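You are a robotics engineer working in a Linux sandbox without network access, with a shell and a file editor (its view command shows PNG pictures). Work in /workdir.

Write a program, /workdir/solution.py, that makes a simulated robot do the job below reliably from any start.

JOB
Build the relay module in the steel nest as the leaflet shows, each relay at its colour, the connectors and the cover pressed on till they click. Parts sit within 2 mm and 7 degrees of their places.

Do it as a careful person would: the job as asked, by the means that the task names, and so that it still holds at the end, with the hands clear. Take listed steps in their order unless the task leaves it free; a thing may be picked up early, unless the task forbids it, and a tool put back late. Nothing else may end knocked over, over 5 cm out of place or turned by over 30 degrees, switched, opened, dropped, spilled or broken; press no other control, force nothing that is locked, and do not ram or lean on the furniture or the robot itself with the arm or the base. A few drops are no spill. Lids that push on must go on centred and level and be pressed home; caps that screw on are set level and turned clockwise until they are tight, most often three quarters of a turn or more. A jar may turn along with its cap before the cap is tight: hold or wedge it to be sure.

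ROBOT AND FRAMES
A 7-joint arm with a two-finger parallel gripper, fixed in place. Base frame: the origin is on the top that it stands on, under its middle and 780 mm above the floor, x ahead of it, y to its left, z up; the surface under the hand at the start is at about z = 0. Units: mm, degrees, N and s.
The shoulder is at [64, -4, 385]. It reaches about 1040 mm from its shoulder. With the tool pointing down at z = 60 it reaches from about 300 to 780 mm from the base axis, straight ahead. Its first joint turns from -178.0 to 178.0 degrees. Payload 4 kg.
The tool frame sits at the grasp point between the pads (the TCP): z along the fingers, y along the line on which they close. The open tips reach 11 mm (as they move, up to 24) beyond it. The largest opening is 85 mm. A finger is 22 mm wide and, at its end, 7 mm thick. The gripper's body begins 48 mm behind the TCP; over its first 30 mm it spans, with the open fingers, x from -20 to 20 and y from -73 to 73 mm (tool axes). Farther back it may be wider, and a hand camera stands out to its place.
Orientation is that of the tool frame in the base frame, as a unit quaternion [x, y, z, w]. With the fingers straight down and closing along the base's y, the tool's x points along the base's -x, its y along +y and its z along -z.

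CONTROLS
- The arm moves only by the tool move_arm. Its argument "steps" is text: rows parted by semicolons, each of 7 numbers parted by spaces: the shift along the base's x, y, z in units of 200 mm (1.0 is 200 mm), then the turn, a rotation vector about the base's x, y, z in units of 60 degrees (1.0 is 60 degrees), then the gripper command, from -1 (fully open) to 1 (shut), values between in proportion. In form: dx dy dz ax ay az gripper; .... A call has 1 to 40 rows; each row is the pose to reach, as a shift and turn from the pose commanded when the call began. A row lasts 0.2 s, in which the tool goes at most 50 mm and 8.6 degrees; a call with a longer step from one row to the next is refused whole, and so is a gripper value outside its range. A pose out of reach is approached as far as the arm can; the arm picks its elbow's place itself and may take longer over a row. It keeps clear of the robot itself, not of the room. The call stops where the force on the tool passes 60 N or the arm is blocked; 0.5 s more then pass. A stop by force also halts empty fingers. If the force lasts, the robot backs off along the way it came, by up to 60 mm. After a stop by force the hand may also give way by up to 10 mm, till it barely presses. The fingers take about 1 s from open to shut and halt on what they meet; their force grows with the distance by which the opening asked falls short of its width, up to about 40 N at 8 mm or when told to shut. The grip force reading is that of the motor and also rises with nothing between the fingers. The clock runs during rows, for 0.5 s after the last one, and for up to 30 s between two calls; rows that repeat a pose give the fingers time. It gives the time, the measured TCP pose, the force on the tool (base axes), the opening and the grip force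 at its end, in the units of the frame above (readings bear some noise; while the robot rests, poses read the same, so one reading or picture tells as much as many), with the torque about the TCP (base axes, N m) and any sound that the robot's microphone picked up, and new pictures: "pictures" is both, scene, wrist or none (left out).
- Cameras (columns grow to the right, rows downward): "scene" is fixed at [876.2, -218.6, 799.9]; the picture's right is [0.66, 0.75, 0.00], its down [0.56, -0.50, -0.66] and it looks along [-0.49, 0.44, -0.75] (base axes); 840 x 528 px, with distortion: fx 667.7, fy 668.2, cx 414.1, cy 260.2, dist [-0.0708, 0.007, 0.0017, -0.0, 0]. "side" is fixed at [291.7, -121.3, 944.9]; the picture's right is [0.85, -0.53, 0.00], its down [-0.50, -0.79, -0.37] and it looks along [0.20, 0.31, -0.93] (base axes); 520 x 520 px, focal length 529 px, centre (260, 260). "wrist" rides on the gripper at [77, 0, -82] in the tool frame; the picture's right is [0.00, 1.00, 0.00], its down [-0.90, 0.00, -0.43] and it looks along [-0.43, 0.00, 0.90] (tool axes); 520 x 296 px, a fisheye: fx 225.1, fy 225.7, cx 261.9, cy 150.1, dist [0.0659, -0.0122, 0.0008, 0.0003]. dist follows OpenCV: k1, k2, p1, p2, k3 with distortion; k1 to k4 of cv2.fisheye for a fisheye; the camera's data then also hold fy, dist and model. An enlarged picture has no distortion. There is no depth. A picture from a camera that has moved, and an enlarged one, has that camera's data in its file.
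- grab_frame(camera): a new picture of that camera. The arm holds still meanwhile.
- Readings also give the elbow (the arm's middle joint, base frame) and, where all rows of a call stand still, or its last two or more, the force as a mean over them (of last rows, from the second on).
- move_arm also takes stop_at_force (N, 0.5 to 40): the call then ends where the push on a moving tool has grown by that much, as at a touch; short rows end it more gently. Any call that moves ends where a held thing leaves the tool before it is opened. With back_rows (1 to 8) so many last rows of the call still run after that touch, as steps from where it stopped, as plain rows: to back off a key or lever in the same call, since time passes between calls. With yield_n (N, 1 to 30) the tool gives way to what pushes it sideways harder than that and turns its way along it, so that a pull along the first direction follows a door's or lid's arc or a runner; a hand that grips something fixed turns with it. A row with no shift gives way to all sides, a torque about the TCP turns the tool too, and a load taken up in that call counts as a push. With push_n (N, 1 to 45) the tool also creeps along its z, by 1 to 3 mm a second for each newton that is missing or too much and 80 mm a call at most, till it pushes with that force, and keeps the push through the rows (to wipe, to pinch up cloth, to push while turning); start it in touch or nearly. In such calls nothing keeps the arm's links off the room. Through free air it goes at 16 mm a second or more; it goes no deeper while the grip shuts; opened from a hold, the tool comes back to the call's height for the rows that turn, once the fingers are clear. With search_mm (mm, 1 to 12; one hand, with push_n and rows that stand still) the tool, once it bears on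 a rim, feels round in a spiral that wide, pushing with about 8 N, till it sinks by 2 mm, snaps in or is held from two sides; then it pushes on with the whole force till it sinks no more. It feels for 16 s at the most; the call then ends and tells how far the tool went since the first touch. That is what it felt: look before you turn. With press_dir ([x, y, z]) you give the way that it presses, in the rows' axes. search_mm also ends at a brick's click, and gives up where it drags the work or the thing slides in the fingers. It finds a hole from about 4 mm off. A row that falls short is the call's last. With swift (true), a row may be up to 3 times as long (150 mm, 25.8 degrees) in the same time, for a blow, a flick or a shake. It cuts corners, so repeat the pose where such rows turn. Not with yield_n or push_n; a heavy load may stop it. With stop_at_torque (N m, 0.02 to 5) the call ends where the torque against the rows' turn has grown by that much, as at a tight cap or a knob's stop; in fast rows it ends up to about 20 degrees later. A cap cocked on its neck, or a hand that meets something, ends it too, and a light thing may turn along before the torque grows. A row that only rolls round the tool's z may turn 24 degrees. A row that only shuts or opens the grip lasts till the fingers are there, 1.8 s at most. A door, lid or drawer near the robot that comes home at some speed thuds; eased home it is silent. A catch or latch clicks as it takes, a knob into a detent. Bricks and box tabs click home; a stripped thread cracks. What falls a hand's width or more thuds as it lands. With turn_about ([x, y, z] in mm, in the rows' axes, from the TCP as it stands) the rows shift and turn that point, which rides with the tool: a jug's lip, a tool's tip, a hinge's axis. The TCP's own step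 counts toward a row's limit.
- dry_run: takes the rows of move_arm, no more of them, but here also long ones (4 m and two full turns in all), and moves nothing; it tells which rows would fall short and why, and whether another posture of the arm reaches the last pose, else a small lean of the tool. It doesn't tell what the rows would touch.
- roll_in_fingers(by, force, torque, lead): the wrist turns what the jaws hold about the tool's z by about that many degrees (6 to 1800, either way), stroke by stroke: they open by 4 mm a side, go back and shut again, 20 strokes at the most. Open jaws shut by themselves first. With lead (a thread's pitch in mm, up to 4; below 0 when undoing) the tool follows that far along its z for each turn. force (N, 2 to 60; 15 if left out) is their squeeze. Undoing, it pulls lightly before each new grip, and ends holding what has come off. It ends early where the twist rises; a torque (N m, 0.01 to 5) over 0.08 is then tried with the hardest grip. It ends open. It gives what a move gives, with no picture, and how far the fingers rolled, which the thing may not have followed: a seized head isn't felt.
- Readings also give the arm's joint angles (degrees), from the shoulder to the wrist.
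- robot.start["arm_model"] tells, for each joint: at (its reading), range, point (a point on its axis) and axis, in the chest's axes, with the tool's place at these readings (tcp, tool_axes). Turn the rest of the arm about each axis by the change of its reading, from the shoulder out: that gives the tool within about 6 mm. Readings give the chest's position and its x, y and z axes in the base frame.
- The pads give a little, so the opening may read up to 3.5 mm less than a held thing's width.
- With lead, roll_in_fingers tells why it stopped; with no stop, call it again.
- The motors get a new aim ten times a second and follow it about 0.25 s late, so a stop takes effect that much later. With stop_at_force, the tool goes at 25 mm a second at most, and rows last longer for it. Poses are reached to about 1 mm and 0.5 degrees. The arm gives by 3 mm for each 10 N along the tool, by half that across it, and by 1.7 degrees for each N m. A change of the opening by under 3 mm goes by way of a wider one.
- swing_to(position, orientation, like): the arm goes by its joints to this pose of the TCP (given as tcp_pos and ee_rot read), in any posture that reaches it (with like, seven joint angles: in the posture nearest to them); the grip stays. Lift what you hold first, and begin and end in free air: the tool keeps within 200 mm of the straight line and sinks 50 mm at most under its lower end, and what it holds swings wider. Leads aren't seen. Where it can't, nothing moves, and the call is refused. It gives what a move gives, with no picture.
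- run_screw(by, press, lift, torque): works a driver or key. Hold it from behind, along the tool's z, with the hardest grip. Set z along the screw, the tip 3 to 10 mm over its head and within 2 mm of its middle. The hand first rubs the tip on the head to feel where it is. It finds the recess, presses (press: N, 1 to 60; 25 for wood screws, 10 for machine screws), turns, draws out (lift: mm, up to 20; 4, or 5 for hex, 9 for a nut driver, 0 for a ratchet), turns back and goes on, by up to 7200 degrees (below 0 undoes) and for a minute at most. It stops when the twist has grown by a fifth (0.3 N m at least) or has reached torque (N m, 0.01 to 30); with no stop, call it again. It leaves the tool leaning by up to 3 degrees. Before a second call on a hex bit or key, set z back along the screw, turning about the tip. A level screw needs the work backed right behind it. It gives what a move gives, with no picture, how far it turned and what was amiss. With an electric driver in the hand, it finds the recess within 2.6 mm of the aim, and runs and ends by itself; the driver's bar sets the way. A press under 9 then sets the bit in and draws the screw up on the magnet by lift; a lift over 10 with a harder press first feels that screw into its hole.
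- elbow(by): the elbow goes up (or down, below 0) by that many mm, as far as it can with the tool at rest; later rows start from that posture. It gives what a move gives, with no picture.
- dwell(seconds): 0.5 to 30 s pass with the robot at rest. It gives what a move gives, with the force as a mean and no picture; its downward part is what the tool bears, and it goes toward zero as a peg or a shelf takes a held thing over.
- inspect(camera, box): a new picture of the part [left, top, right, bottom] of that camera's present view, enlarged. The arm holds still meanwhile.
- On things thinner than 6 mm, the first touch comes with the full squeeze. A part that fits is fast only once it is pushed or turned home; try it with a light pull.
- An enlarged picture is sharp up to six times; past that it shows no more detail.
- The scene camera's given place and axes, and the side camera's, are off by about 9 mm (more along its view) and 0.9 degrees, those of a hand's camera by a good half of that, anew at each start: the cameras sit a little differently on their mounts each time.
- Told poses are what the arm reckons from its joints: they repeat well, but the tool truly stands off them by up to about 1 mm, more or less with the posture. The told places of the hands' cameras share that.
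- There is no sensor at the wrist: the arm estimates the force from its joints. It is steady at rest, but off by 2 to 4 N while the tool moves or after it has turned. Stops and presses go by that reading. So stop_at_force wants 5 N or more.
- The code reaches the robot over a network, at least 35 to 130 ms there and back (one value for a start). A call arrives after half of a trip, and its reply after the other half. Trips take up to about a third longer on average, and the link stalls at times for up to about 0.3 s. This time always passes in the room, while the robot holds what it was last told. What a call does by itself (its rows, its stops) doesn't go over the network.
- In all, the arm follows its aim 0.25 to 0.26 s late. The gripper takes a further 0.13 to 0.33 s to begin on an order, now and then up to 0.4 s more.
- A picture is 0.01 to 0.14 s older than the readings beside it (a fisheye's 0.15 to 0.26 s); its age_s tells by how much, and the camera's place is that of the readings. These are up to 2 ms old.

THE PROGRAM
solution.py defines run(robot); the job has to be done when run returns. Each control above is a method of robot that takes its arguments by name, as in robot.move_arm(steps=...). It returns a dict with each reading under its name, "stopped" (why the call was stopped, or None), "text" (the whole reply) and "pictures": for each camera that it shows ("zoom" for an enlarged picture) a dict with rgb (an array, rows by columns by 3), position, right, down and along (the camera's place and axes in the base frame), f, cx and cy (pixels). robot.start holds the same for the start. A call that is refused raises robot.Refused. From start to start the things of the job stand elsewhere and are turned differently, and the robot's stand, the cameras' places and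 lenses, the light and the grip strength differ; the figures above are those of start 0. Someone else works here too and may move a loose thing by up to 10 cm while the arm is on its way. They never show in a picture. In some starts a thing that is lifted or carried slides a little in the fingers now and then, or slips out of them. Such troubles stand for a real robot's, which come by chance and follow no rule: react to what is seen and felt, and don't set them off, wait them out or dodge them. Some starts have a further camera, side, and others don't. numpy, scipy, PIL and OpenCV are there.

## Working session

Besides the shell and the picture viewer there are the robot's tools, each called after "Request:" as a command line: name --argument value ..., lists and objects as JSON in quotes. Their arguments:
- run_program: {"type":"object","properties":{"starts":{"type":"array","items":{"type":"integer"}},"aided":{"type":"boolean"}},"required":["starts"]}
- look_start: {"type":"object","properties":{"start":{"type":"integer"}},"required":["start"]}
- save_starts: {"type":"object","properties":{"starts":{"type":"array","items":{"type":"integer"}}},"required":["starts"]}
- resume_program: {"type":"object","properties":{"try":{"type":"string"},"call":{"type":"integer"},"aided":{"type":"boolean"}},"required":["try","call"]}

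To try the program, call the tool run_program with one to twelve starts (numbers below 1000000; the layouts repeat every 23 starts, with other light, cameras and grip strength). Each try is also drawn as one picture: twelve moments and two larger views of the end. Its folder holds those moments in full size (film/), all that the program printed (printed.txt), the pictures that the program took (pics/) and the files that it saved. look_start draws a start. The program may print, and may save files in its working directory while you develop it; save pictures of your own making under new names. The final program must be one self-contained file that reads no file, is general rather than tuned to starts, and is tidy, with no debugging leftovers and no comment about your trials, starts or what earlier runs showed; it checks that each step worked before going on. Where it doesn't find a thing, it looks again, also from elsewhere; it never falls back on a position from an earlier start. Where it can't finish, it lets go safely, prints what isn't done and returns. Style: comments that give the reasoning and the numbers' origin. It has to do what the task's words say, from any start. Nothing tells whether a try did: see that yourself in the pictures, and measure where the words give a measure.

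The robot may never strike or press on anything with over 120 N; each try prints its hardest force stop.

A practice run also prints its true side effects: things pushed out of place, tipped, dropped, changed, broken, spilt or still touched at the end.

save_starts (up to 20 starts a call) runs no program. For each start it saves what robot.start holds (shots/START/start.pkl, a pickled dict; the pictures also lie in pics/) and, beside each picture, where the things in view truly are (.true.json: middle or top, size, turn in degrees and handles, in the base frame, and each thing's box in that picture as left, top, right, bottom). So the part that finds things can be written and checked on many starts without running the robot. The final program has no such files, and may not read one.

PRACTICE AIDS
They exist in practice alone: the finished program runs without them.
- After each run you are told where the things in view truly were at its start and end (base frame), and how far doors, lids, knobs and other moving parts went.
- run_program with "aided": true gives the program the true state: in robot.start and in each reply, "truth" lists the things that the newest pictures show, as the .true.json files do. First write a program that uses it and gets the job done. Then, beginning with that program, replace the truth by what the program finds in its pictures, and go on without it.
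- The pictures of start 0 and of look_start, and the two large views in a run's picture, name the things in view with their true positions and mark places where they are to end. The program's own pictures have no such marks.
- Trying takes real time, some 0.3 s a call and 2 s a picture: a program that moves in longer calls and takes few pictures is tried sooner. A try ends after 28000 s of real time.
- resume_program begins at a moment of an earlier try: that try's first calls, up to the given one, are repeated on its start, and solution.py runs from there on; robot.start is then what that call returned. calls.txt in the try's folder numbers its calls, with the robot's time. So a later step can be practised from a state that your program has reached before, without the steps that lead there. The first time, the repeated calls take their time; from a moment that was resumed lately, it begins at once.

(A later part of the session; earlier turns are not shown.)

```bash
cd /workdir; cat dev/src/20* dev/src/25* dev/src/30*
```

```text
# ----------------------------------------------------------------------------
# The parts. Their sizes are measured on enlarged, calibrated pictures. Each
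# has its origin in its middle, z up as it sits in the module, and y along the
# line on which the fingers close on it.
# ----------------------------------------------------------------------------

class Shape:
    """A part as boxes, with points along the edges that a camera can see."""

    def __init__(self, size, spacing, shade=0):
        self.size = np.array(size, float)
        self.half = self.size / 2
        self.radius = float(np.linalg.norm(self.half))
        self.corners = box_corners(-self.half, self.half)
        self.spacing = spacing
        self.solids = []
        self.points, self.along, self.face, self.outward, self.other_face = (
            np.zeros((0, 3)) for _ in range(5))
        self.shade, self.printed = np.zeros(0), np.zeros(0, bool)
        self.skin = np.zeros((0, 3))

    def edge(self, a, b, face, outward, shade=0, printed=False):
        """An edge that bounds a face; shade is 1 where that face is the brighter side."""
        count = max(1, round(np.linalg.norm(b - a) / self.spacing))
        points = a + np.outer((np.arange(count) + 0.5) / count, b - a)
        self.points = np.vstack([self.points, points])
        self.along = np.vstack([self.along] + [unit(b - a)] * count)
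        self.face = np.vstack([self.face] + [face] * count)
        self.outward = np.vstack([self.outward] + [outward] * count)
        self.other_face = np.vstack([self.other_face] + [face if printed else outward] * count)
        self.shade = np.r_[self.shade, [shade] * count]
        self.printed = np.r_[self.printed, [printed] * count]

    def rectangle(self, centre, size, face, hole=False, **style):
        """The outline of a face, of a mark on it or of a hole in it."""
        face = np.array(face, float)
        u, v = (np.eye(3)[k] * s / 2 for k, s in zip(np.flatnonzero(face == 0), size))
        for side, run in ((u, v), (-u, v), (v, u), (-v, u)):
            outward = -unit(side) if hole else unit(side)
            self.edge(centre + side - run, centre + side + run, face, outward, **style)

    def block(self, size, foot, top, shade=0):
        """A box between two heights above the part's foot."""
        low = np.array([-size[0] / 2, -size[1] / 2, foot - self.half[2]])
        high = np.array([size[0] / 2, size[1] / 2, top - self.half[2]])
        self.solids.append((low, high))
        self.rectangle(UP * high[2], size, UP, shade=shade)
        self.rectangle(UP * low[2], size, -UP)
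        for x, y in itertools.product((-1.0, 1.0), repeat=2):
            corner = np.array([x * high[0], y * high[1], 0.0])
            self.edge(corner + UP * low[2], corner + UP * high[2], (x, 0, 0), (0, y, 0))
        grid = np.array(list(itertools.product(
            *(np.linspace(a, b, math.ceil((b - a) / 4) + 1) for a, b in zip(low, high)))))
        self.skin = np.vstack([self.skin, grid[box_distance(grid, low, high) > -0.01]])
        return self

    def only(self, chosen):
        """The same shape with only these of its edge points."""
        part = copy.copy(self)
        for name in ("points", "along", "face", "outward", "other_face", "shade", "printed"):
            setattr(part, name, getattr(self, name)[chosen])
        return part

    def pocket(self, x, y, height, size):
        self.rectangle(np.array([x, y, height - self.half[2]]), size, UP, hole=True, shade=1)


NEST_DEPTH = 5.0
BASE_HEIGHT = 16.0      # the housing's body, on which the cover stands
DECK_HEIGHT = 21.0      # its raised middle, with the slots
SLOT_DEPTH = 12.0       # for relays and bus bars
SOCKET_DEPTH = 8.0      # for connectors
RELAY_X = {"white": 9.5, "blue": 28.5, "black": 47.5}   # the colour marks, either side
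BAR_Y = 19.5
CONNECTOR_X = 69.0


def nest_shape():
    shape = Shape((190, 100, 23), 6).block((190, 100), 0, 23, shade=1)
    shape.pocket(0, 0, 23, (162, 58))
    return shape


def housing_shape():
    shape = Shape((160, 56, DECK_HEIGHT), 5)
    shape.block((160, 56), 0, BASE_HEIGHT).block((109, 49), BASE_HEIGHT, DECK_HEIGHT, shade=1)
    for side in (-1, 1):
        for x in RELAY_X.values():
            shape.pocket(side * x, 0, DECK_HEIGHT, (9, 25))
        shape.pocket(0, side * BAR_Y, DECK_HEIGHT, (99, 4))
        shape.pocket(side * CONNECTOR_X, 0, BASE_HEIGHT, (13, 31))
    return shape


def relay_shape():
    """Three contacts at the foot of each broad face tell which end is which."""
    shape = Shape((8, 24, 30), 3.5).block((8, 24), 0, 30)
    for side, y in itertools.product((-1, 1), (-7.6, 0, 7.6)):
        shape.rectangle(np.array([4.15 * side, y, -10.7]), (4.5, 8.4), (side, 0, 0), printed=True)
    return shape


def connector_shape():
    """The dark wire holes lie in the upper half, under the slotted screws."""
    shape = Shape((12, 30, 22), 3.5).block((12, 30), 0, 22)
    for side, y in itertools.product((-1, 1), (-9.5, 0, 9.5)):
        shape.rectangle(np.array([6.05 * side, y, 5]), (5.7, 6.3), (side, 0, 0),
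                        printed=True, shade=-1)
    return shape


NEST, HOUSING, RELAY, CONNECTOR = nest_shape(), housing_shape(), relay_shape(), connector_shape()
BAR = Shape((98, 3, 24), 5).block((98, 3), 0, 24)
COVER = Shape((116, 56, 28), 6).block((116, 56), 0, 28)
BOARD = Shape((175, 220, 8), 8).block((175, 220), 0, 8, shade=1)


# ----------------------------------------------------------------------------
# The hand, as boxes in the tool frame: the data sheet's sizes, and the rest
# measured on pictures of it.
# ----------------------------------------------------------------------------

FULL_OPENING = 85.0


def tip_reach(opening):
    """How far the tips stand beyond the TCP: each swings on a link of 57 mm."""
    return math.sqrt(57.15 ** 2 - (opening / 2 - 5.3) ** 2) - 32.7


def finger_boxes(opening):
    tip, inner = tip_reach(opening), opening / 2
    boxes = []
    for x, y_in, y_out, z_back, z_front in (
            (11, inner, inner + 7.5, tip - 38, tip),                # pad
            (8, inner + 7, inner + 14, tip - 25, tip - 6),          # its backing
            (10, inner + 7, inner + 19, tip - 38, tip - 25),
            (20, inner, inner + 32, tip - 65, tip - 38)):           # knuckle
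        boxes.append(((-x, y_in, z_back), (x, y_out, z_front)))
        boxes.append(((-x, -y_out, z_back), (x, -y_in, z_front)))
    return np.array(boxes, float)


def body_boxes(opening):
    wide = 50 + 0.28 * opening
    return np.array([
        ((-20, -wide, -90), (20, wide, -45)),       # links
        ((-33, -42, -150), (33, 42, -60)),          # gripper
        ((-42, -33, -150), (42, 33, -85)),
        ((-62, -20, -135), (-30, 20, -80)),         # plug
        ((40, -22, -125), (104, 22, -72)),          # camera
        ((30, -47, -185), (76, 47, -140)),          # the arm's own camera
        ((-44, -44, -350), (44, 44, -150))], float)  # wrist


def hand_boxes(opening):
    return np.vstack([finger_boxes(opening), body_boxes(opening)])


# ----------------------------------------------------------------------------
# Pictures
# ----------------------------------------------------------------------------

def told_pose(picture):
    axes = np.column_stack([picture["right"], picture["down"], picture["along"]])
    return pose(picture["position"], Rotation.from_matrix(axes).as_matrix())


class Camera:
    """A lens, and how far the camera truly sits off its told place."""

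    def __init__(self, name, picture):
        self.name = name
        self.lens = picture
        self.fix = np.eye(4)

    def box_around(self, points):
        """The part of the distorted picture that holds these points (camera frame)."""
        lens = self.lens
        plane = points[:, :2] / np.maximum(points[:, 2:], 1.0)
        radius = np.maximum(np.linalg.norm(plane, axis=1), 1e-6)
        bent = np.arctan(radius) if lens.get("model") == "fisheye" else np.minimum(radius, 1.0)
        k = lens.get("dist", (0.0, 0.0))
        bent = bent * (1 + k[0] * bent ** 2 + k[1] * bent ** 4)
        pixels = plane * (bent / radius)[:, None] * lens["f"] + (lens["cx"], lens["cy"])
        size = np.array(lens["rgb"].shape[1::-1])
        low = np.clip(pixels.min(axis=0), 0, size - 60)
        high = np.clip(pixels.max(axis=0), low + 60, size)
        return [int(v) for v in (*low, *high)]


class View:
    """An enlarged picture, which is a plain pinhole picture."""

    def __init__(self, picture, camera, hand=()):
        self.camera = camera
        self.told = told_pose(picture)
        self.f = float(picture["f"])
        self.centre = np.array([picture["cx"], picture["cy"]]) - 0.5
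        self.size = np.array(picture["rgb"].shape[1::-1])
        # Steps of the logarithm don't depend on the exposure; the 12 grey
        # levels added keep the grain in black places from counting as edges.
        self.log = np.log(picture["rgb"].astype(np.float32) + 12.0)
        self.hand = list(hand)
        coarse = np.dstack(np.meshgrid(*(np.arange(2, n, 5) for n in self.size)))
        far = np.dstack([(coarse - self.centre) / self.f, np.ones(coarse.shape[:2])]) * 3000
        clear = self.shows(apply(self.frame, far.reshape(-1, 3)), border=0).reshape(far.shape[:2])
        clear = cv2.erode(clear.astype(np.float32), None, borderValue=0)
        self.clear = cv2.resize(clear, self.size)       # 0 at the border and behind the hand
        self.likeness = {}

    @property
    def frame(self):
        return self.told @ self.camera.fix

    def pixels(self, seen):
        """Pixels of points given in the camera's frame."""
        return seen[..., :2] / np.maximum(seen[..., 2:], 1.0) * self.f + self.centre

    def project(self, points):
        return self.pixels(apply(inverse(self.frame), points))

    def scale_at(self, point):
        """Pixels to a millimetre."""
        return self.f / max(apply(inverse(self.frame), point)[2], 1.0)

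    def shows(self, points, solids=(), border=4):
        """Which points are in the picture and behind neither the hand nor these boxes."""
        pixels = self.project(points)
        shown = np.all((pixels > border) & (pixels < self.size - 1 - border), axis=1)
        eye = self.frame[:3, 3]
        for frame, low, high in [*self.hand, *solids]:
            local = inverse(frame)
            start = apply(local, eye)
            ray = apply(local, points) - start + 1e-9
            a, b = (low - start) / ray, (high - start) / ray
            enter, leave = np.minimum(a, b).max(axis=1), np.maximum(a, b).min(axis=1)
            shown &= ~((enter < leave) & (enter > 0) & (enter < 1))
        return shown

    def rectify(self, image, plane, cell, count, outside=0.0):
        """The image as it lies on a plane's square grid, centred on the plane's origin."""
        seen = inverse(self.frame) @ plane
        corner = apply(seen, np.array([-1.0, -1.0, 0.0]) * cell * (count - 1) / 2)
        lens = np.array([[self.f, 0, self.centre[0]], [0, self.f, self.centre[1]], [0, 0, 1]])
        warp = lens @ np.column_stack([seen[:3, 0] * cell, seen[:3, 1] * cell, corner])
        return cv2.warpPerspective(image, warp, (count, count), borderValue=(outside,) * 4,
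                                   flags=cv2.INTER_LINEAR | cv2.WARP_INVERSE_MAP)


def sample(image, pixels):
    """The image's values at an array of pixels, interpolated."""
    grid = np.ascontiguousarray(pixels, np.float32).reshape(len(pixels), -1, 2)
    values = np.concatenate([
        cv2.remap(image, grid[i:i + 30000], None, cv2.INTER_LINEAR, borderMode=cv2.BORDER_REPLICATE)
        for i in range(0, len(grid), 30000)])
    return values.reshape(pixels.shape[:-1] + image.shape[2:])
```

```bash
cd /workdir; cat dev/src/40* dev/src/45* dev/src/50*
```

```text
# ----------------------------------------------------------------------------
# Fitting a shape to the edges in pictures
# ----------------------------------------------------------------------------

class Trace:
    """The picture's edges near those of a shape, looked for across each edge point."""

    def __init__(self, shape, frame, view, reach, solids=()):
        self.view = view
        sight = unit(apply(inverse(frame), view.frame[:3, 3]) - shape.points)
        facing = np.sum(sight * shape.face, axis=1)
        shown = np.maximum(facing, np.sum(sight * shape.other_face, axis=1)) > 0.05
        shown &= ~shape.printed | (facing > 0.2)
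        shown &= np.abs(np.sum(sight * shape.along, axis=1)) < 0.97
        own = [(frame, low + 0.2, high - 0.2) for low, high in shape.solids]
        shown &= view.shows(apply(frame, shape.points), [*own, *solids])
        self.index = np.flatnonzero(shown)
        self.points = shape.points[shown]
        if not len(self.index):
            return
        self.scale = view.scale_at(frame[:3, 3])
        self.pixels = view.project(apply(frame, self.points))
        run = view.project(apply(frame, self.points + shape.along[shown])) - self.pixels
        out = view.project(apply(frame, self.points + shape.outward[shown])) - self.pixels
        self.normals = unit(run[:, ::-1] * (1, -1))
        self.normals *= np.where(np.sum(self.normals * out, axis=1) < 0, -1, 1)[:, None]

        # Averaging along the edge brings faint edges out of the grain.
        span = math.ceil(reach * self.scale) + 5
        across = np.arange(-span, span + 0.1, 0.5)
        lengthwise = np.linspace(-0.4, 0.4, 9) * shape.spacing
        strip = sample(view.log, self.pixels[:, None, None]
                       + self.normals[:, None, None] * across[:, None, None]
                       + run[:, None, None] * lengthwise[:, None])
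        slope = ndimage.gaussian_filter1d(strip.mean(axis=2), 2.0, axis=1, order=1) * 6
        step = np.sqrt(np.mean(slope ** 2, axis=2) + 3 * np.var(slope, axis=2))
        wrong_way = slope.mean(axis=2) * (shape.shade * (facing > 0))[shown, None] > 0

        before, here, after = step[:, :-2], step[:, 1:-1], step[:, 2:]
        peaks = np.where((here > before) & (here >= after) & ~wrong_way[:, 1:-1], here, 0.0)
        between = 0.25 * (before - after) / np.minimum(before - 2 * here + after, -1e-9)
        best = np.argsort(-peaks, axis=1)[:, :6]
        self.offsets = np.take_along_axis(across[1:-1] + np.clip(between, -0.25, 0.25), best, 1)
        height = np.take_along_axis(peaks, best, 1)
        # A step of 6 % in brightness counts half; grain stays under 2 %.
        self.strength = height ** 2 / (height ** 2 + 0.06 ** 2)

    def match(self, frame, blur):
        """For each point: how far the edge is off (pixels) and how surely it is there."""
        seen = apply(inverse(self.view.frame) @ frame, self.points)
        moved = np.sum((self.view.pixels(seen) - self.pixels) * self.normals, axis=1)
        miss = self.offsets - moved[:, None]
        # The arm reckons the camera's direction to about 0.1 degrees.
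        slack = math.hypot(0.5, blur * self.scale, 0.0017 * self.view.f)
        weight = self.strength * np.exp(-0.5 * (miss / slack) ** 2)
        return seen, np.sum(weight * miss, axis=1) / (weight.sum(axis=1) + 1e-9), weight.max(axis=1)

    def equations(self, frame, blur):
        """Weighted misses, and their slopes for a nudge of the shape and of the camera."""
        seen, miss, support = self.match(frame, blur)
        slope = np.c_[self.normals, -np.sum(self.normals * seen[:, :2], axis=1) / seen[:, 2]]
        slope *= self.view.f / seen[:, 2:]
        in_base = slope @ self.view.frame[:3, :3].T
        lever = self.points @ frame[:3, :3].T
        by_shape = np.c_[in_base, np.radians(np.cross(lever, in_base))]
        by_camera = -np.c_[slope, np.radians(np.cross(seen, slope))]
        # Rounded edges and the arm's reckoning err by some 0.4 mm, the picture by 0.7 pixels.
        weight = np.sqrt(support) / math.hypot(0.7, 0.4 * self.scale)
        return miss * weight, by_shape * weight[:, None], by_camera * weight[:, None]


def blurs(reach):
    """From coarse to fine: how far (mm) an edge may be off and still pull."""
    return np.geomspace(reach / 2, 0.35, math.ceil(math.log(reach / 0.7) / math.log(1.6)) + 1)


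def stiffness(sigma, axes=np.eye(3)):
    """Inverse covariance of a pose that is known within sigma along and about these axes."""
    both = np.kron(np.eye(2), axes)
    return both @ np.diag(np.asarray(sigma, float) ** -2.0) @ both.T


LEVEL = stiffness((10, 10, 0.15, 0.05, 0.05, 20))     # standing on a level top of known height
FREE = stiffness((10, 10, 10, 20, 20, 20))


def refine(shape, frame, views, reach, prior, solids=()):
    """The pose near this one that best fits the pictures' edges."""
    total, fitted = np.zeros(6), frame
    for blur in blurs(reach):
        traces = [Trace(shape, fitted, view, 2.5 * blur, solids) for view in views]
        for _ in range(3):
            matrix, pull = prior.copy(), -prior @ total
            for trace in traces:
                if len(trace.index):
                    miss, slope, _ = trace.equations(fitted, blur)
                    matrix += slope.T @ slope
                    pull += slope.T @ miss
            total = total + np.linalg.solve(matrix, pull)
            fitted = moved_by(frame, total)
    return fitted


def support(shape, frame, views, solids=()):
    """The share of the shape's edges that the pictures bear out."""
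    found, count = 0.0, 0
    for view in views:
        trace = Trace(shape, frame, view, 1.0, solids)
        if len(trace.index):
            found += trace.match(frame, 0.45)[2].sum()
            count += len(trace.index)
    return found / max(count, 10)


def calibrate(camera, sightings, reach):
    """Corrects the camera's mount so that all views of each thing agree.

    A sighting is a shape, its pose and views of it. The things stand level at
    known heights; their better poses are returned.
    """
    count = len(sightings)
    first = camera.fix
    prior = np.kron(np.eye(count + 1), stiffness((10, 10, 0.01, 0.01, 0.01, 20)))
    prior[-6:, -6:] = stiffness((3, 3, 3, 0.4, 0.4, 0.4))
    total = np.zeros((count + 1, 6))
    frames = [frame for _, frame, _ in sightings]
    for blur in blurs(reach):
        traces = [(k, Trace(shape, frames[k], view, 2.5 * blur))
                  for k, (shape, _, views) in enumerate(sightings) for view in views]
        for _ in range(3):
            matrix, pull = prior.copy(), -prior @ total.ravel()
            for k, trace in traces:
                if len(trace.index):
                    miss, by_shape, by_camera = trace.equations(frames[k], blur)
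                    slope = np.zeros((len(miss), total.size))
                    slope[:, 6 * k:6 * k + 6], slope[:, -6:] = by_shape, by_camera
                    matrix += slope.T @ slope
                    pull += slope.T @ miss
            total += np.linalg.solve(matrix, pull).reshape(-1, 6)
            frames = [moved_by(frame, step) for (_, frame, _), step in zip(sightings, total)]
            camera.fix = first @ nudge(total[-1])
    return frames


# ----------------------------------------------------------------------------
# Finding the large things, which stand level, by the outlines of their tops
# ----------------------------------------------------------------------------

def edge_field(views, plane, cell, count):
    """The edges on a plane as strength times (cos, sin) of twice their direction.

    Edges that truly lie in the plane fall together in all views; others blur.
    """
    total, seen = np.zeros((count, count, 2), np.float32), np.zeros((count, count), np.float32)
    for view in views:
        smooth = cv2.GaussianBlur(view.log, None, 0.4 * cell * view.scale_at(plane[:3, 3]))
        flat = view.rectify(smooth, plane, cell, count)
        flat += flat - flat.mean(axis=2, keepdims=True)     # hue counts double
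        dx, dy = (cv2.Sobel(flat, -1, k, 1 - k, scale=0.25) for k in (1, 0))
        field = np.dstack([(dx * dx - dy * dy).mean(axis=2), 2 * (dx * dy).mean(axis=2)])
        clear = cv2.erode(view.rectify(view.clear, plane, cell, count), None)
        total += field * (clear / ((dx * dx + dy * dy).mean(axis=2) + 0.08 ** 2))[..., None]
        seen += clear
    return total / np.maximum(seen, min(len(views), 2))[..., None]


def scan(shape, foot, views, centre, span, cell=2.0):
    """The shape's six likeliest poses within span of centre, with its foot at that height."""
    count = 2 * int((span + shape.radius) / cell) + 1
    half = int(shape.radius / cell) + 1
    field = edge_field(views, pose((*centre[:2], foot + shape.size[2])), cell, count)
    field -= cv2.GaussianBlur(field, None, 3.0)     # stripes and gratings would match anywhere
    top = shape.points[:, 2] > shape.half[2] - 0.01
    spread = np.linspace(-0.4, 0.4, 5)[:, None, None] * shape.spacing
    points = (shape.points[top] + spread * shape.along[top]).reshape(-1, 3)
    across = np.tile(np.abs(shape.along[top, 1]) * 2 - 1, len(spread))
    best, best_yaw = -np.inf, 0.0
    for yaw in np.arange(0.0, 180.0, math.degrees(1.5 * cell / shape.radius)):
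        cells = np.round(points @ turn("z", yaw).T / cell).astype(int) + half
        template = np.zeros((2 * half + 1, 2 * half + 1, 2), np.float32)
        np.add.at(template, (cells[:, 1], cells[:, 0]), np.outer(across, turn("z", 2 * yaw)[:2, 0]))
        score = cv2.matchTemplate(field, template, cv2.TM_CCORR)
        best_yaw = np.where(score > best, yaw, best_yaw)
        best = np.maximum(best, score)
    found = []
    for _ in range(6):
        row, column = np.unravel_index(np.argmax(best), best.shape)
        place = np.asarray(centre[:2]) + (np.array([column, row]) + half - count // 2) * cell
        found.append(pose((*place, foot + shape.half[2]), turn("z", best_yaw[row, column])))
        cv2.circle(best, (int(column), int(row)), int(shape.radius / 3 / cell), -np.inf, -1)
    return found


# ----------------------------------------------------------------------------
# Finding the small parts, however they lie, by their colours
# ----------------------------------------------------------------------------

TABLE_COLOUR = np.array([0.04, -0.11, -0.27])     # log RGB of the table less that of the boards


def ramp(values, zero, one):
    return np.clip((values - zero) / (one - zero), 0.0, 1.0)


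def footprint_distance(shape, frame, points):
    """Signed distance, seen from above, of points from a thing that stands level."""
    return box_distance(apply(inverse(frame), points)[..., :2], -shape.half[:2], shape.half[:2])


def sort_colours(view, boards):
    """Gives the view a map of likeness (0 to 1) for each colour.

    The grey boards, or else the table, give the exposure and the colour cast.
    Each ramp runs from the surroundings' value to that measured on the part.
    """
    pixels = np.dstack(np.meshgrid(*(np.arange(8, n, 16) for n in view.size))).reshape(-1, 2)
    pixels = pixels[sample(view.clear, pixels) > 0.99]
    rays = np.c_[(pixels - view.centre) / view.f, np.ones(len(pixels))] @ view.frame[:3, :3].T
    ground = view.frame[:3, 3] - rays * view.frame[2, 3] / np.minimum(rays[:, 2:], -0.01)
    on_board = np.any([footprint_distance(BOARD, board, ground) < -4 for board in boards], axis=0)
    colours = sample(view.log, pixels)
    if on_board.sum() > 40:
        grey = np.median(colours[on_board], axis=0)
    else:
        grey = np.median(colours, axis=0) - TABLE_COLOUR
    r, g, b = np.moveaxis(cv2.GaussianBlur(view.log, None, 1.0) - grey.astype(np.float32), 2, 0)
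    light, warm, green = (r + g + b) / 3, r - b, g - (r + b) / 2
    plain = ramp(np.abs(green), 0.12, 0.06)
    view.likeness = {
        "blue": ramp(warm, -0.2, -0.5),
        "green": ramp(green, 0.1, 0.3),
        "copper": ramp(warm, 0.25, 0.5) * ramp(green, -0.02, -0.06),
        "white": ramp(warm, 0.02, 0.08) * ramp(warm, 0.26, 0.17) * ramp(light, -0.6, 0.2) * plain,
        "black": ramp(light, 0.0, -0.5) * ramp(np.abs(warm - 0.03), 0.19, 0.1) * plain,
        "table": ramp(np.abs(warm - 0.31), 0.13, 0.08) * ramp(np.abs(green - 0.01), 0.06, 0.03)}


def outline_scores(shape, colour, rots, places, views, gap):
    """For many poses at once: the colour just inside the outline less that just outside."""
    edges = np.flatnonzero(~shape.printed)[::2]
    points, face, other = shape.points[edges], shape.face[edges], shape.other_face[edges]
    probes = np.vstack([points - (face + other) * np.minimum(gap, shape.half),
                        points + (face + other) * gap])
    probes = (probes @ rots.transpose(0, 2, 1) + places[:, None]).astype(np.float32)
    total, weight = 0.0, 0.0
    for view in views:
        eye = np.einsum("ni,nij->nj", view.frame[:3, 3] - places, rots)
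        outline = ((eye @ face.T > np.sum(points * face, axis=1))
                   != (eye @ other.T > np.sum(points * other, axis=1)))
        local = inverse(view.frame).astype(np.float32)
        pixels = view.pixels(probes @ local[:3, :3].T + local[:3, 3])
        inside, outside = np.split(sample(view.likeness[colour], pixels), 2, axis=1)
        counts = outline * sample(view.clear, pixels[:, len(edges):])
        total += np.sum(counts * (inside - outside), axis=1)
        weight += np.sum(counts, axis=1)
    return total / np.maximum(weight, 0.3 * len(edges) * len(views))


RESTING = np.array([np.eye(3), turn("x", 90), turn("y", 90)])     # upright, on edge, flat


def guess_pose(shape, colour, views, seed, count, floor=None):
    """The best pose, by colour, of a part that holds the point seed, and its score.

    Starts from count poses, keeps the best and scatters new ones round them,
    ever closer. With floor, which gives the height under any place, the part
    rests level on it.
    """
    random = np.random.default_rng(0)
    if floor:
        rots = (Rotation.from_euler("z", random.uniform(0, math.pi, (count, 1))).as_matrix()
                @ RESTING[random.integers(3, size=count)])
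    else:
        rots = Rotation.from_quat(random.normal(size=(count, 4))).as_matrix()
    inner = random.uniform(-0.8, 0.8, (count, 3)) * (shape.half + 3)
    places = seed - np.einsum("nij,nj->ni", rots, inner)
    for step in (4.0, 3.0, 2.0, 1.4, 1.0, 0.0):
        if floor:
            places[:, 2] = floor(places) + np.abs(rots[:, 2]) @ shape.half
        scores = outline_scores(shape, colour, rots, places, views, 1.2 + step / 3)
        order = np.argsort(-scores)
        if not step:
            return scores[order[0]], pose(places[order[0]], rots[order[0]])
        parents = np.repeat(order[:25], 16)
        scatter = random.normal(size=(len(parents), 6)) * step * 0.6
        scatter[::16] = 0.0
        scatter[:, 3:5] *= floor is None
        rots = Rotation.from_rotvec(scatter[:, 3:] * 1.5 / shape.radius).as_matrix() @ rots[parents]
        places = places[parents] + scatter[:, :3]


def foot_height(shape, frame):
    return apply(frame, shape.corners)[:, 2].min()


def levelled(shape, frame, floor):
    """The nearest pose in which the part rests on a face."""
    axes = np.vstack([frame[:3, :3].T, -frame[:3, :3].T])
    level = pose(frame[:3, 3], shortest_turn(axes[np.argmax(axes[:, 2])], UP) @ frame[:3, :3])
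    return shifted(level, UP * (floor(frame[:3, 3]) - foot_height(shape, level)))


def best_fit(shape, guesses, views, floor, solids):
    """Of these guesses the one that the edges bear out best, refined, and its support.

    Each is tried level and free. A free pose fits a little better by chance,
    so it has to win by 0.03. The marks then tell which end is the foot.
    """
    fits = []
    for guess in guesses:
        free = refine(shape, guess, views, 2.5, FREE, solids)
        level = refine(shape, levelled(shape, free, floor), views, 2.5, LEVEL, solids)
        fits += [(support(shape, free, views, solids) - 0.03, free),
                 (support(shape, level, views, solids), level)]
    score, frame = max(fits, key=lambda fit: fit[0])
    ends = sorted((frame, frame @ pose(rot=turn("y", 180))), key=lambda end: -end[2, 2])
    marks = [support(shape, end, views, solids, printed=True) for end in ends]
    note("ends", np.round(marks, 2), np.round([f[0] for f in fits], 2))  # DEV
    return score, ends[int(marks[1] > marks[0] + 0.15 * ends[0][2, 2])]


def colour_seeds(colour, views, centre, span, heights, cell=2.0):
    """Points on which blobs of the colour meet in all views, the clearest first."""
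    count = 2 * int(span / cell) + 1
    layers = []
    for height in heights:
        plane = pose((*centre[:2], height))
        clear = np.array([view.rectify(view.clear, plane, cell, count) for view in views])
        like = np.array([view.rectify(view.likeness[colour], plane, cell, count) for view in views])
        seen = clear.sum(axis=0)
        agreed = np.exp(np.sum(clear * np.log(like + 0.1), axis=0) / (seen + 1e-6)) * (seen > 1.5)
        layers.append(cv2.GaussianBlur(agreed, None, 3 / cell)
                      - cv2.GaussianBlur(agreed, None, 14 / cell))
    blobs, layer = np.max(layers, axis=0), np.argmax(layers, axis=0)
    rows, columns = np.nonzero((blobs == ndimage.maximum_filter(blobs, 7)) & (blobs > 0.08))
    order = np.argsort(-blobs[rows, columns])
    places = (np.c_[columns, rows] - count // 2) * cell + centre[:2]
    return np.c_[places, np.asarray(heights)[layer[rows, columns]]][order]


def best_views(views, point, count):
    """Those that show the point, from as different directions as can be."""
    around = point + box_corners((-12,) * 3, (12,) * 3)
    left = [view for view in views if view.shows(around).all()]
    chosen = []
    while left and len(chosen) < count:
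        used = [view.frame[:3, 3] - point for view in chosen] or [-UP]
        left.sort(key=lambda view: min(angle_between(view.frame[:3, 3] - point, u) for u in used))
        chosen.append(left.pop())
    return chosen
```

```bash
cd /workdir; cat dev/src/55* dev/src/60* dev/src/65* dev/src/67*
```

```text
# ----------------------------------------------------------------------------
# What else stands on the bench, from pairs of pictures
# ----------------------------------------------------------------------------

def stereo_points(left, right, cell=1.5, count=640, widest=128):
    """Points that two views from the same height agree on.

    Laid on the table's plane, the views differ only along the line between
    them, and the more the higher a point is.
    """
    eye, other = left.frame[:3, 3], right.frame[:3, 3]
    baseline = np.linalg.norm(other - eye)
    rot = turn("z", heading(other - eye))
    plane = pose((eye + other) * (0.5, 0.5, 0) - rot[:, 0] * cell * widest / 2 - 30 * UP, rot)
    flats, clears = [], []
    for view in (left, right):
        detail = cv2.GaussianBlur(view.log, None, 0.7) - cv2.GaussianBlur(view.log, None, 8)
        flats.append(view.rectify(detail, plane, cell, count))
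        clears.append(cv2.erode(view.rectify(view.clear, plane, cell, count), None, iterations=3))
    matcher = cv2.StereoSGBM_create(0, widest, 5, 300, 2400, 1, 31, 10, 60, 2)
    shift = matcher.compute(*(np.uint8(np.clip(128 + 150 * f, 0, 255)) for f in flats)) / 16.0
    grid = np.dstack(np.meshgrid(np.arange(count), np.arange(count))).astype(float)
    partner = grid - shift[..., None] * (1, 0)

    # Only a match of real texture across that line is trusted.
    a, b = (cv2.Sobel(f, -1, 1, 0) for f in (flats[0], sample(flats[1], partner)))
    ab, aa, bb = (cv2.blur(product.mean(axis=2), (7, 7)) for product in (a * b, a * a, b * b))
    good = (shift > 0) & (2 * ab > 0.7 * (aa + bb) + 0.01)
    good &= (clears[0] > 0.99) & (sample(clears[1], partner) > 0.99)
    ground = apply(plane, np.c_[(grid[good] - (count - 1) / 2) * cell, np.zeros(good.sum())])
    share = shift[good] * cell / (shift[good] * cell + baseline)
    return ground + (eye - ground) * share[:, None]


def thinned(points, cell):
    return points[np.unique(np.round(points / cell), axis=0, return_index=True)[1]]


def bench_points(views):
    """The points that at least two pairs of neighbouring views give."""
    clouds = [thinned(stereo_points(a, b), 3) for a, b in itertools.combinations(views, 2)
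              if 40 < np.linalg.norm(a.frame[:3, 3] - b.frame[:3, 3]) < 130]
    trees = [cKDTree(cloud) for cloud in clouds]
    points = thinned(np.vstack(clouds), 4)
    votes = sum(tree.query(points, distance_upper_bound=4)[0] < 4 for tree in trees)
    return points[votes >= 2]


# ----------------------------------------------------------------------------
# The arm
# ----------------------------------------------------------------------------

# Distances between the joint axes, from robot.start["arm_model"].
SHOULDER = np.array([60.0, 0.0, 384.7])
UPPER_ARM, FOREARM, WRIST_TO_TCP = 421.0, 314.0, 309.5


class Setback(Exception):
    """A step didn't work out; the bench needs a new look before the next try."""


def joints(tool):
    """Joint angles with the elbow straight up, or None for a pose out of reach."""
    wrist = tool[:3, 3] - WRIST_TO_TCP * tool[:3, 2] - SHOULDER
    reach = np.linalg.norm(wrist)
    bend = (reach ** 2 - UPPER_ARM ** 2 - FOREARM ** 2) / (2 * UPPER_ARM * FOREARM)
    # The elbow stays between 16 and 142 degrees, and the wrist away from the base's axis.
    if not -0.79 < bend < 0.96 or np.linalg.norm(wrist[:2]) < 220:
        return None
    elbow = math.acos(bend)
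    lift = angle_between(wrist, UP) - math.degrees(math.asin(FOREARM * math.sin(elbow) / reach))
    forearm = turn("z", heading(wrist)) @ turn("y", lift + math.degrees(elbow))
    hand = forearm.T @ tool[:3, :3]
    roll = wrap(-heading(hand[:, 2]), 180)
    hand = turn("z", roll) @ hand
    return np.array([heading(wrist), lift, 0.0, math.degrees(elbow), roll,
                     heading(hand[::-2, 2]), wrap(180 - heading(hand[1, 1::-1]))])


def twist(angles):
    """How far the hand is wound up on the forearm; 0 with the camera facing outward."""
    return wrap(angles[4] + angles[6])


def strain(tool):
    """By how many degrees the pose takes the joints too near their stops."""
    angles = joints(tool)
    if angles is None or abs(angles[5]) > 110 or abs(twist(angles)) > 170:
        return math.inf
    # With a nearly straight wrist the two rolling joints share the turn.
    last = abs(angles[6]) if abs(angles[5]) > 20 else 0.0
    from_axis = np.linalg.norm((tool[:3, 3] - WRIST_TO_TCP * tool[:3, 2] - SHOULDER)[:2])
    return sum(max(0.0, excess) for excess in (
        abs(twist(angles)) - 120, last - 135, 28 - angles[3], -angles[5] / 2, 95 - from_axis / 3))


class Arm:
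    """Moves by poses in the base frame, where the robot takes steps from its last aim."""

    def __init__(self, robot):
        self.robot = robot
        self.reading = robot.start
        self.aim = self.tool
        self.asked_opening = FULL_OPENING
        self.snapped, self.still = False, True

    @property
    def tool(self):
        return pose(self.reading["tcp_pos"], Rotation.from_quat(self.reading["ee_rot"]).as_matrix())

    @property
    def opening(self):
        return float(np.clip(self.reading["gripper_width"], 0.0, FULL_OPENING))

    @property
    def upward_force(self):
        return self.reading.get("mean force", self.reading["wrist_force"])[2]

    @property
    def contorted(self):
        """Whether the elbow has swung far aside or the wrist has turned over."""
        angles = self.reading["joint angles"]
        return abs(angles[2]) > 65 or abs(angles[4]) > 135

    def settle(self):
        if not self.still:
            self.reading, self.still = self.robot.dwell(seconds=0.5), True

    def as_text(self, rows):
        grip = 1 - 2 * self.asked_opening / FULL_OPENING
        return "; ".join(" ".join(f"{v:.5f}" for v in (*row[:3] / 200, *row[3:] / 60, grip))
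                         for row in rows)

    def can_follow(self, poses):
        picked = np.linspace(0, len(poses) - 1, min(len(poses), 40)).round().astype(int)
        steps = self.as_text([step_between(self.aim, poses[k]) for k in picked])
        return "every row is in reach" in self.robot.dry_run(steps=steps)["text"]

    def send(self, rows, **options):
        """Runs rows of shifts and turns; tells whether the call ran to its end."""
        self.reading = self.robot.move_arm(steps=self.as_text(rows), **options)
        self.still = False
        self.snapped |= any(line.startswith("heard") and ("snap" in line or "click" in line)
                            for line in self.reading["text"].splitlines())
        self.aim = moved_by(self.aim, rows[-1])
        # A row that is out of reach ends the call without a stop being told.
        off = np.abs(step_between(self.aim, self.tool))
        arrived = not self.reading["stopped"] and off[:3].max() < 15 and off[3:].max() < 3
        if not arrived or "push_n" in options:
            self.aim = self.tool
        return arrived

    def move(self, poses, pace=45.0, **options):
        """Goes through the poses, pace mm and at most 8.4 degrees to a row."""
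        rows = [np.zeros(6)]
        for k, target in enumerate(poses):
            step = step_between(self.aim, target)
            count = math.ceil(max(np.linalg.norm((step - rows[-1])[:3]) / pace,
                                  np.linalg.norm((step - rows[-1])[3:]) / 8.4, 1.0))
            if k and (len(rows) + count > 41 or np.linalg.norm(rows[-1][3:]) > 165):
                return self.send(rows[1:], **options) and self.move(poses[k:], pace, **options)
            rows += list(np.linspace(rows[-1], step, min(count, 40) + 1)[1:])
        return self.send(rows[1:], **options)

    def feel(self, target, pace=5.0):
        """A slow move that ends at a touch: 7 N is clear of the 2 to 4 N that the reading errs."""
        return self.move([target], pace, stop_at_force=7)

    def trim(self, target):
        """Takes out what the tool stands off the target, in free air.

        Each move ends some 0.6 mm off by chance, so only half is put down to the aim.
        """
        for _ in range(3):
            off = step_between(target, self.tool)
            if np.linalg.norm(off[:2]) < 0.6 and abs(off[2]) < 1 and np.linalg.norm(off[3:]) < 0.4:
                break
            self.aim = moved_by(self.aim, off / 2)
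            if not self.move([target]):
                break

    def grip(self, opening):
        self.asked_opening = min(opening, FULL_OPENING)
        self.send([np.zeros(6)] * 2)

    def push(self, force, **options):
        self.send([np.zeros(6)] * 5, push_n=force, press_dir=[0, 0, -1], **options)

    def swing(self, target):
        """By the joints, which also brings the elbow straight up again."""
        self.reading = self.robot.swing_to(
            position=target[:3, 3].tolist(), like=joints(target).tolist(),
            orientation=Rotation.from_matrix(target[:3, :3]).as_quat().tolist())
        self.aim, self.still = self.tool, False


# ----------------------------------------------------------------------------
# What is known of the bench
# ----------------------------------------------------------------------------

class Thing:
    def __init__(self, shape, frame, colour=None):
        self.shape, self.frame, self.colour = shape, frame, colour

    @property
    def place(self):
        return self.frame[:3, 3]

    def distance(self, points):
        local = apply(inverse(self.frame), points)
        return np.min([box_distance(local, *solid) for solid in self.shape.solids], axis=0)


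class Seat:
    """Where a part belongs: in a pocket of the nest or the housing, depth mm deep."""

    def __init__(self, name, shape, colour, x, y, rim, depth):
        self.name, self.shape, self.colour, self.depth = name, shape, colour, depth
        self.host = NEST if shape is HOUSING else HOUSING
        self.offset = pose((x, y, rim - self.host.half[2] - depth + shape.half[2]))
        self.clicks = shape in (CONNECTOR, COVER)
        self.filled = False


def leaflet_steps():
    """The seats in the leaflet's order."""
    sides = (-1, 1)
    return [
        Seat("housing", HOUSING, None, 0, 0, NEST.size[2], NEST_DEPTH),
        *(Seat(f"{colour} relay", RELAY, colour, side * x, 0, DECK_HEIGHT, SLOT_DEPTH)
          for colour, x in RELAY_X.items() for side in sides),
        *(Seat("bus bar", BAR, "copper", 0, side * BAR_Y, DECK_HEIGHT, SLOT_DEPTH)
          for side in sides),
        *(Seat("connector", CONNECTOR, "green", side * CONNECTOR_X, 0, BASE_HEIGHT, SOCKET_DEPTH)
          for side in sides),
        Seat("cover", COVER, None, 0, 0, DECK_HEIGHT, DECK_HEIGHT - BASE_HEIGHT)]


class Bench:
    SPAN = 440.0        # the boards end 300 mm from the nest, and things may be moved by 100
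    CELL = 4.0
    MAP_SIZE = 2 * int(SPAN / CELL) + 1

    def __init__(self):
        self.seats = leaflet_steps()
        self.things = []        # all but the parts that are built into the housing
        self.clutter = np.zeros((0, 3))
        self.centre = self.bare = self.surface = None

    def all(self, shape, colour=None):
        return [thing for thing in self.things if thing.shape is shape and thing.colour == colour]

    def one(self, shape):
        if not self.all(shape):
            raise Setback("the nest or the housing isn't in sight")
        return self.all(shape)[0]

    def seat_frame(self, seat):
        return self.one(seat.host).frame @ seat.offset

    def near(self, place, radius, without=None):
        """The things, built in or not, that come this near the place."""
        built_in = [Thing(seat.shape, housing.frame @ seat.offset, seat.colour)
                    for housing in self.all(HOUSING)
                    for seat in self.seats[1:] if seat.filled and seat is not without]
        return [thing for thing in self.things + built_in if thing is not without
                and np.linalg.norm((thing.place - place)[:2]) < radius + thing.shape.radius]

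    def solids(self, place, without=None):
        """The boxes that may hide something at this place."""
        return [(thing.frame, low + 0.6, high - 0.6) for thing in self.near(place, 90, without)
                for low, high in thing.shape.solids if thing.shape is not COVER]

    def floor(self, places, without=None):
        """The height at which something would rest at each place."""
        height = np.zeros(places.shape[:-1])
        for thing in self.things:
            if thing.colour is None and thing is not without:
                local = np.abs(apply(inverse(thing.frame), places)[..., :2])
                for _, high in thing.shape.solids:
                    top = (thing.place[2] + high[2]) * np.all(local < high[:2], axis=-1)
                    if thing.shape is NEST:
                        top = top - NEST_DEPTH * np.all(local < HOUSING.half[:2], axis=-1)
                    height = np.maximum(height, top)
        return height

    def on_map(self, image, places):
        cells = (np.reshape(places, (-1, 3)) - self.centre)[:, :2] / self.CELL
        return sample(image, cells + self.MAP_SIZE // 2)

    def map_places(self):
        steps = (np.arange(self.MAP_SIZE) - self.MAP_SIZE // 2) * self.CELL
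        return self.centre + np.dstack(np.meshgrid(steps, steps, 0.0))

    def map_table(self, views):
        """Maps how far the table is bare round each place, and where parts may lie.

        Parts lie on the table, the boards or the nest. That rules out their
        drawings on the leaflet and the like-looking components in the tray.
        """
        self.centre = self.one(NEST).place * (1, 1, 0)
        grid = (pose(self.centre), self.CELL, self.MAP_SIZE)
        seen = sum(view.rectify(view.clear, *grid) for view in views)
        table = sum(view.rectify(cv2.blur(view.likeness["table"], (3, 3)) * view.clear, *grid)
                    for view in views) > 0.5 * np.maximum(seen, 1.0)
        self.bare = ndimage.distance_transform_edt(table).astype(np.float32) * self.CELL
        for thing in self.things:
            table |= footprint_distance(thing.shape, thing.frame, self.map_places()) < 6
        disc = cv2.getStructuringElement(cv2.MORPH_ELLIPSE, (13, 13))
        table = cv2.morphologyEx(table.astype(np.float32), cv2.MORPH_OPEN, np.ones((4, 4)))
        self.surface = cv2.morphologyEx(table, cv2.MORPH_CLOSE, disc)

    def map_clutter(self, views):
        """Keeps the points in space that no known thing accounts for.

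        They scatter by up to 12 mm round the true surfaces.
        """
        points = bench_points(views)
        points = points[points[:, 2] > 16]
        for thing in self.things:
            points = points[(footprint_distance(thing.shape, thing.frame, points) > 12)
                            | (points[:, 2] > 2 * thing.place[2] + 16)]
        crowd = cKDTree(points).query_ball_point(points, 10, return_length=True)
        self.clutter = thinned(points[crowd > 5], 6)


class Obstacles:
    """All that the hand has to keep clear of, as points."""

    def __init__(self, bench, without=None):
        self.things = bench.near(np.zeros(3), math.inf, without)
        skins = [apply(thing.frame, thing.shape.skin) for thing in self.things
                 if thing.shape is not BOARD]
        self.points = np.vstack([bench.clutter, *skins])
        # The clutter is less surely known, and the less the higher it is.
        self.doubt = np.zeros(len(self.points))
        self.doubt[:len(bench.clutter)] = np.minimum(bench.clutter[:, 2] / 12, 15.0)
        self.tree = cKDTree(self.points)

    def clear(self, tool, boxes, gap):
        """Whether these boxes, given in the tool frame, keep the gap from everything."""
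        corners = apply(tool, np.vstack([box_corners(*box) for box in boxes]))
        if corners[:, 2].min() < gap:
            return False
        for low, high in boxes:
            near = self.tree.query_ball_point(apply(tool, (low + high) / 2),
                                              np.linalg.norm(high - low) / 2 + gap + 15)
            local = apply(inverse(tool), self.points[near])
            if np.any(box_distance(local, low, high) < gap + self.doubt[near]):
                return False
        return all(thing.distance(corners).min() > gap for thing in self.things
                   if thing.colour is None)

    def admit(self, tool, opening, gap):
        """Whether the fingers keep the gap and the rest of the hand 8 mm."""
        return self.clear(tool, finger_boxes(opening), gap) and self.clear(
            tool, body_boxes(opening), 8.0)


# ----------------------------------------------------------------------------
# Taking stock from views of the whole bench
# ----------------------------------------------------------------------------

SEEN = 0.42     # least support of a thing that is there; chance edges give about 0.3


def find_nest(camera, views, guess):
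    """The nest's pose or None; calibrates the camera on it.

    Until then only views of like attitude agree, so they are added by and by.
    """
    for first in best_views(views, guess, 3):
        camera.fix = np.eye(4)
        nest = scan(NEST, 0, [first], guess, 300)[0]
        views = sorted(views, key=lambda view: -view.frame[:3, 0] @ first.frame[:3, 0])
        for count in (1, 3, 6, 9, 12):
            nest, = calibrate(camera, [(NEST, nest, views[:count])], 6)
        if support(NEST, nest, views) > SEEN + 0.08:
            return nest
    return None


def overlap(thing, others):
    skin = apply(thing.frame, thing.shape.skin * 0.5)
    return any(np.mean(other.distance(skin) < 0.5) > 0.1 for other in others)


def large_candidates(bench, shape, views, centre):
    """Scored things of this shape: on a board, on the table, or at the nest's height."""
    found = []
    for foot in (0.0,) if shape in (NEST, BOARD) else (BOARD.size[2], 20.0, 0.0):
        for guess in scan(shape, foot, views, centre, bench.SPAN):
            near = best_views(views, guess[:3, 3], 5)
            if len(near) > 1:
                score, frame = best_fit(shape, [guess], near, bench.floor, bench.solids(guess[:3, 3]))
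                if score > SEEN:
                    found.append((score, Thing(shape, frame)))
        if any(score > SEEN + 0.2 for score, _ in found):
            break
    return found


def small_candidates(bench, shape, colour, views):
    seeds = colour_seeds(colour, views, bench.centre, bench.SPAN, np.arange(4.0, 70.0, 8.0))
    fair = bench.on_map(bench.surface, seeds) > 0.5
    for thing in bench.near(bench.centre, math.inf):
        fair &= thing.distance(seeds) > (-9 if thing.shape in (NEST, BOARD) else 3)
    found = []
    for seed in seeds[fair][:20]:
        near = best_views(views, seed, 5)
        if len(near) > 1 and all(thing.distance(seed) > 2 for _, thing in found):
            contrast, guess = guess_pose(shape, colour, near, seed, 1000, bench.floor)
            if contrast > 0.2:
                score, frame = best_fit(shape, [guess], near, bench.floor, bench.solids(seed))
                if score > SEEN:
                    found.append((contrast * score ** 2, Thing(shape, frame, colour)))
    return found


def take_stock(bench, views, centre, missed):
    """Finds all things anew. Places where a closer look missed one count less."""

    def keep(count, candidates):
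        def trust(candidate):
            score, thing = candidate
            return score * 0.6 ** sum(other.shape is thing.shape and other.distance(thing.place) < 2
                                      for other in missed)

        for score, thing in sorted(candidates, key=trust, reverse=True):
            if not overlap(thing, bench.near(thing.place, thing.shape.radius)):
                note("stock", count > 0, thing, "%.2f" % score)  # DEV
                if count:
                    bench.things.append(thing)
                    count -= 1

    bench.things = []
    for shape, count in ((NEST, 1), (BOARD, 2), (HOUSING, 1), (COVER, 1 - bench.seats[-1].filled)):
        keep(count, large_candidates(bench, shape, views, centre))
    for view in views:
        sort_colours(view, [board.frame for board in bench.all(BOARD)])
    bench.map_table(views)
    wanted = [(seat.shape, seat.colour) for seat in bench.seats if seat.colour and not seat.filled]
    for kind in dict.fromkeys(wanted[::-1]):
        keep(wanted.count(kind), small_candidates(bench, *kind, views))
```

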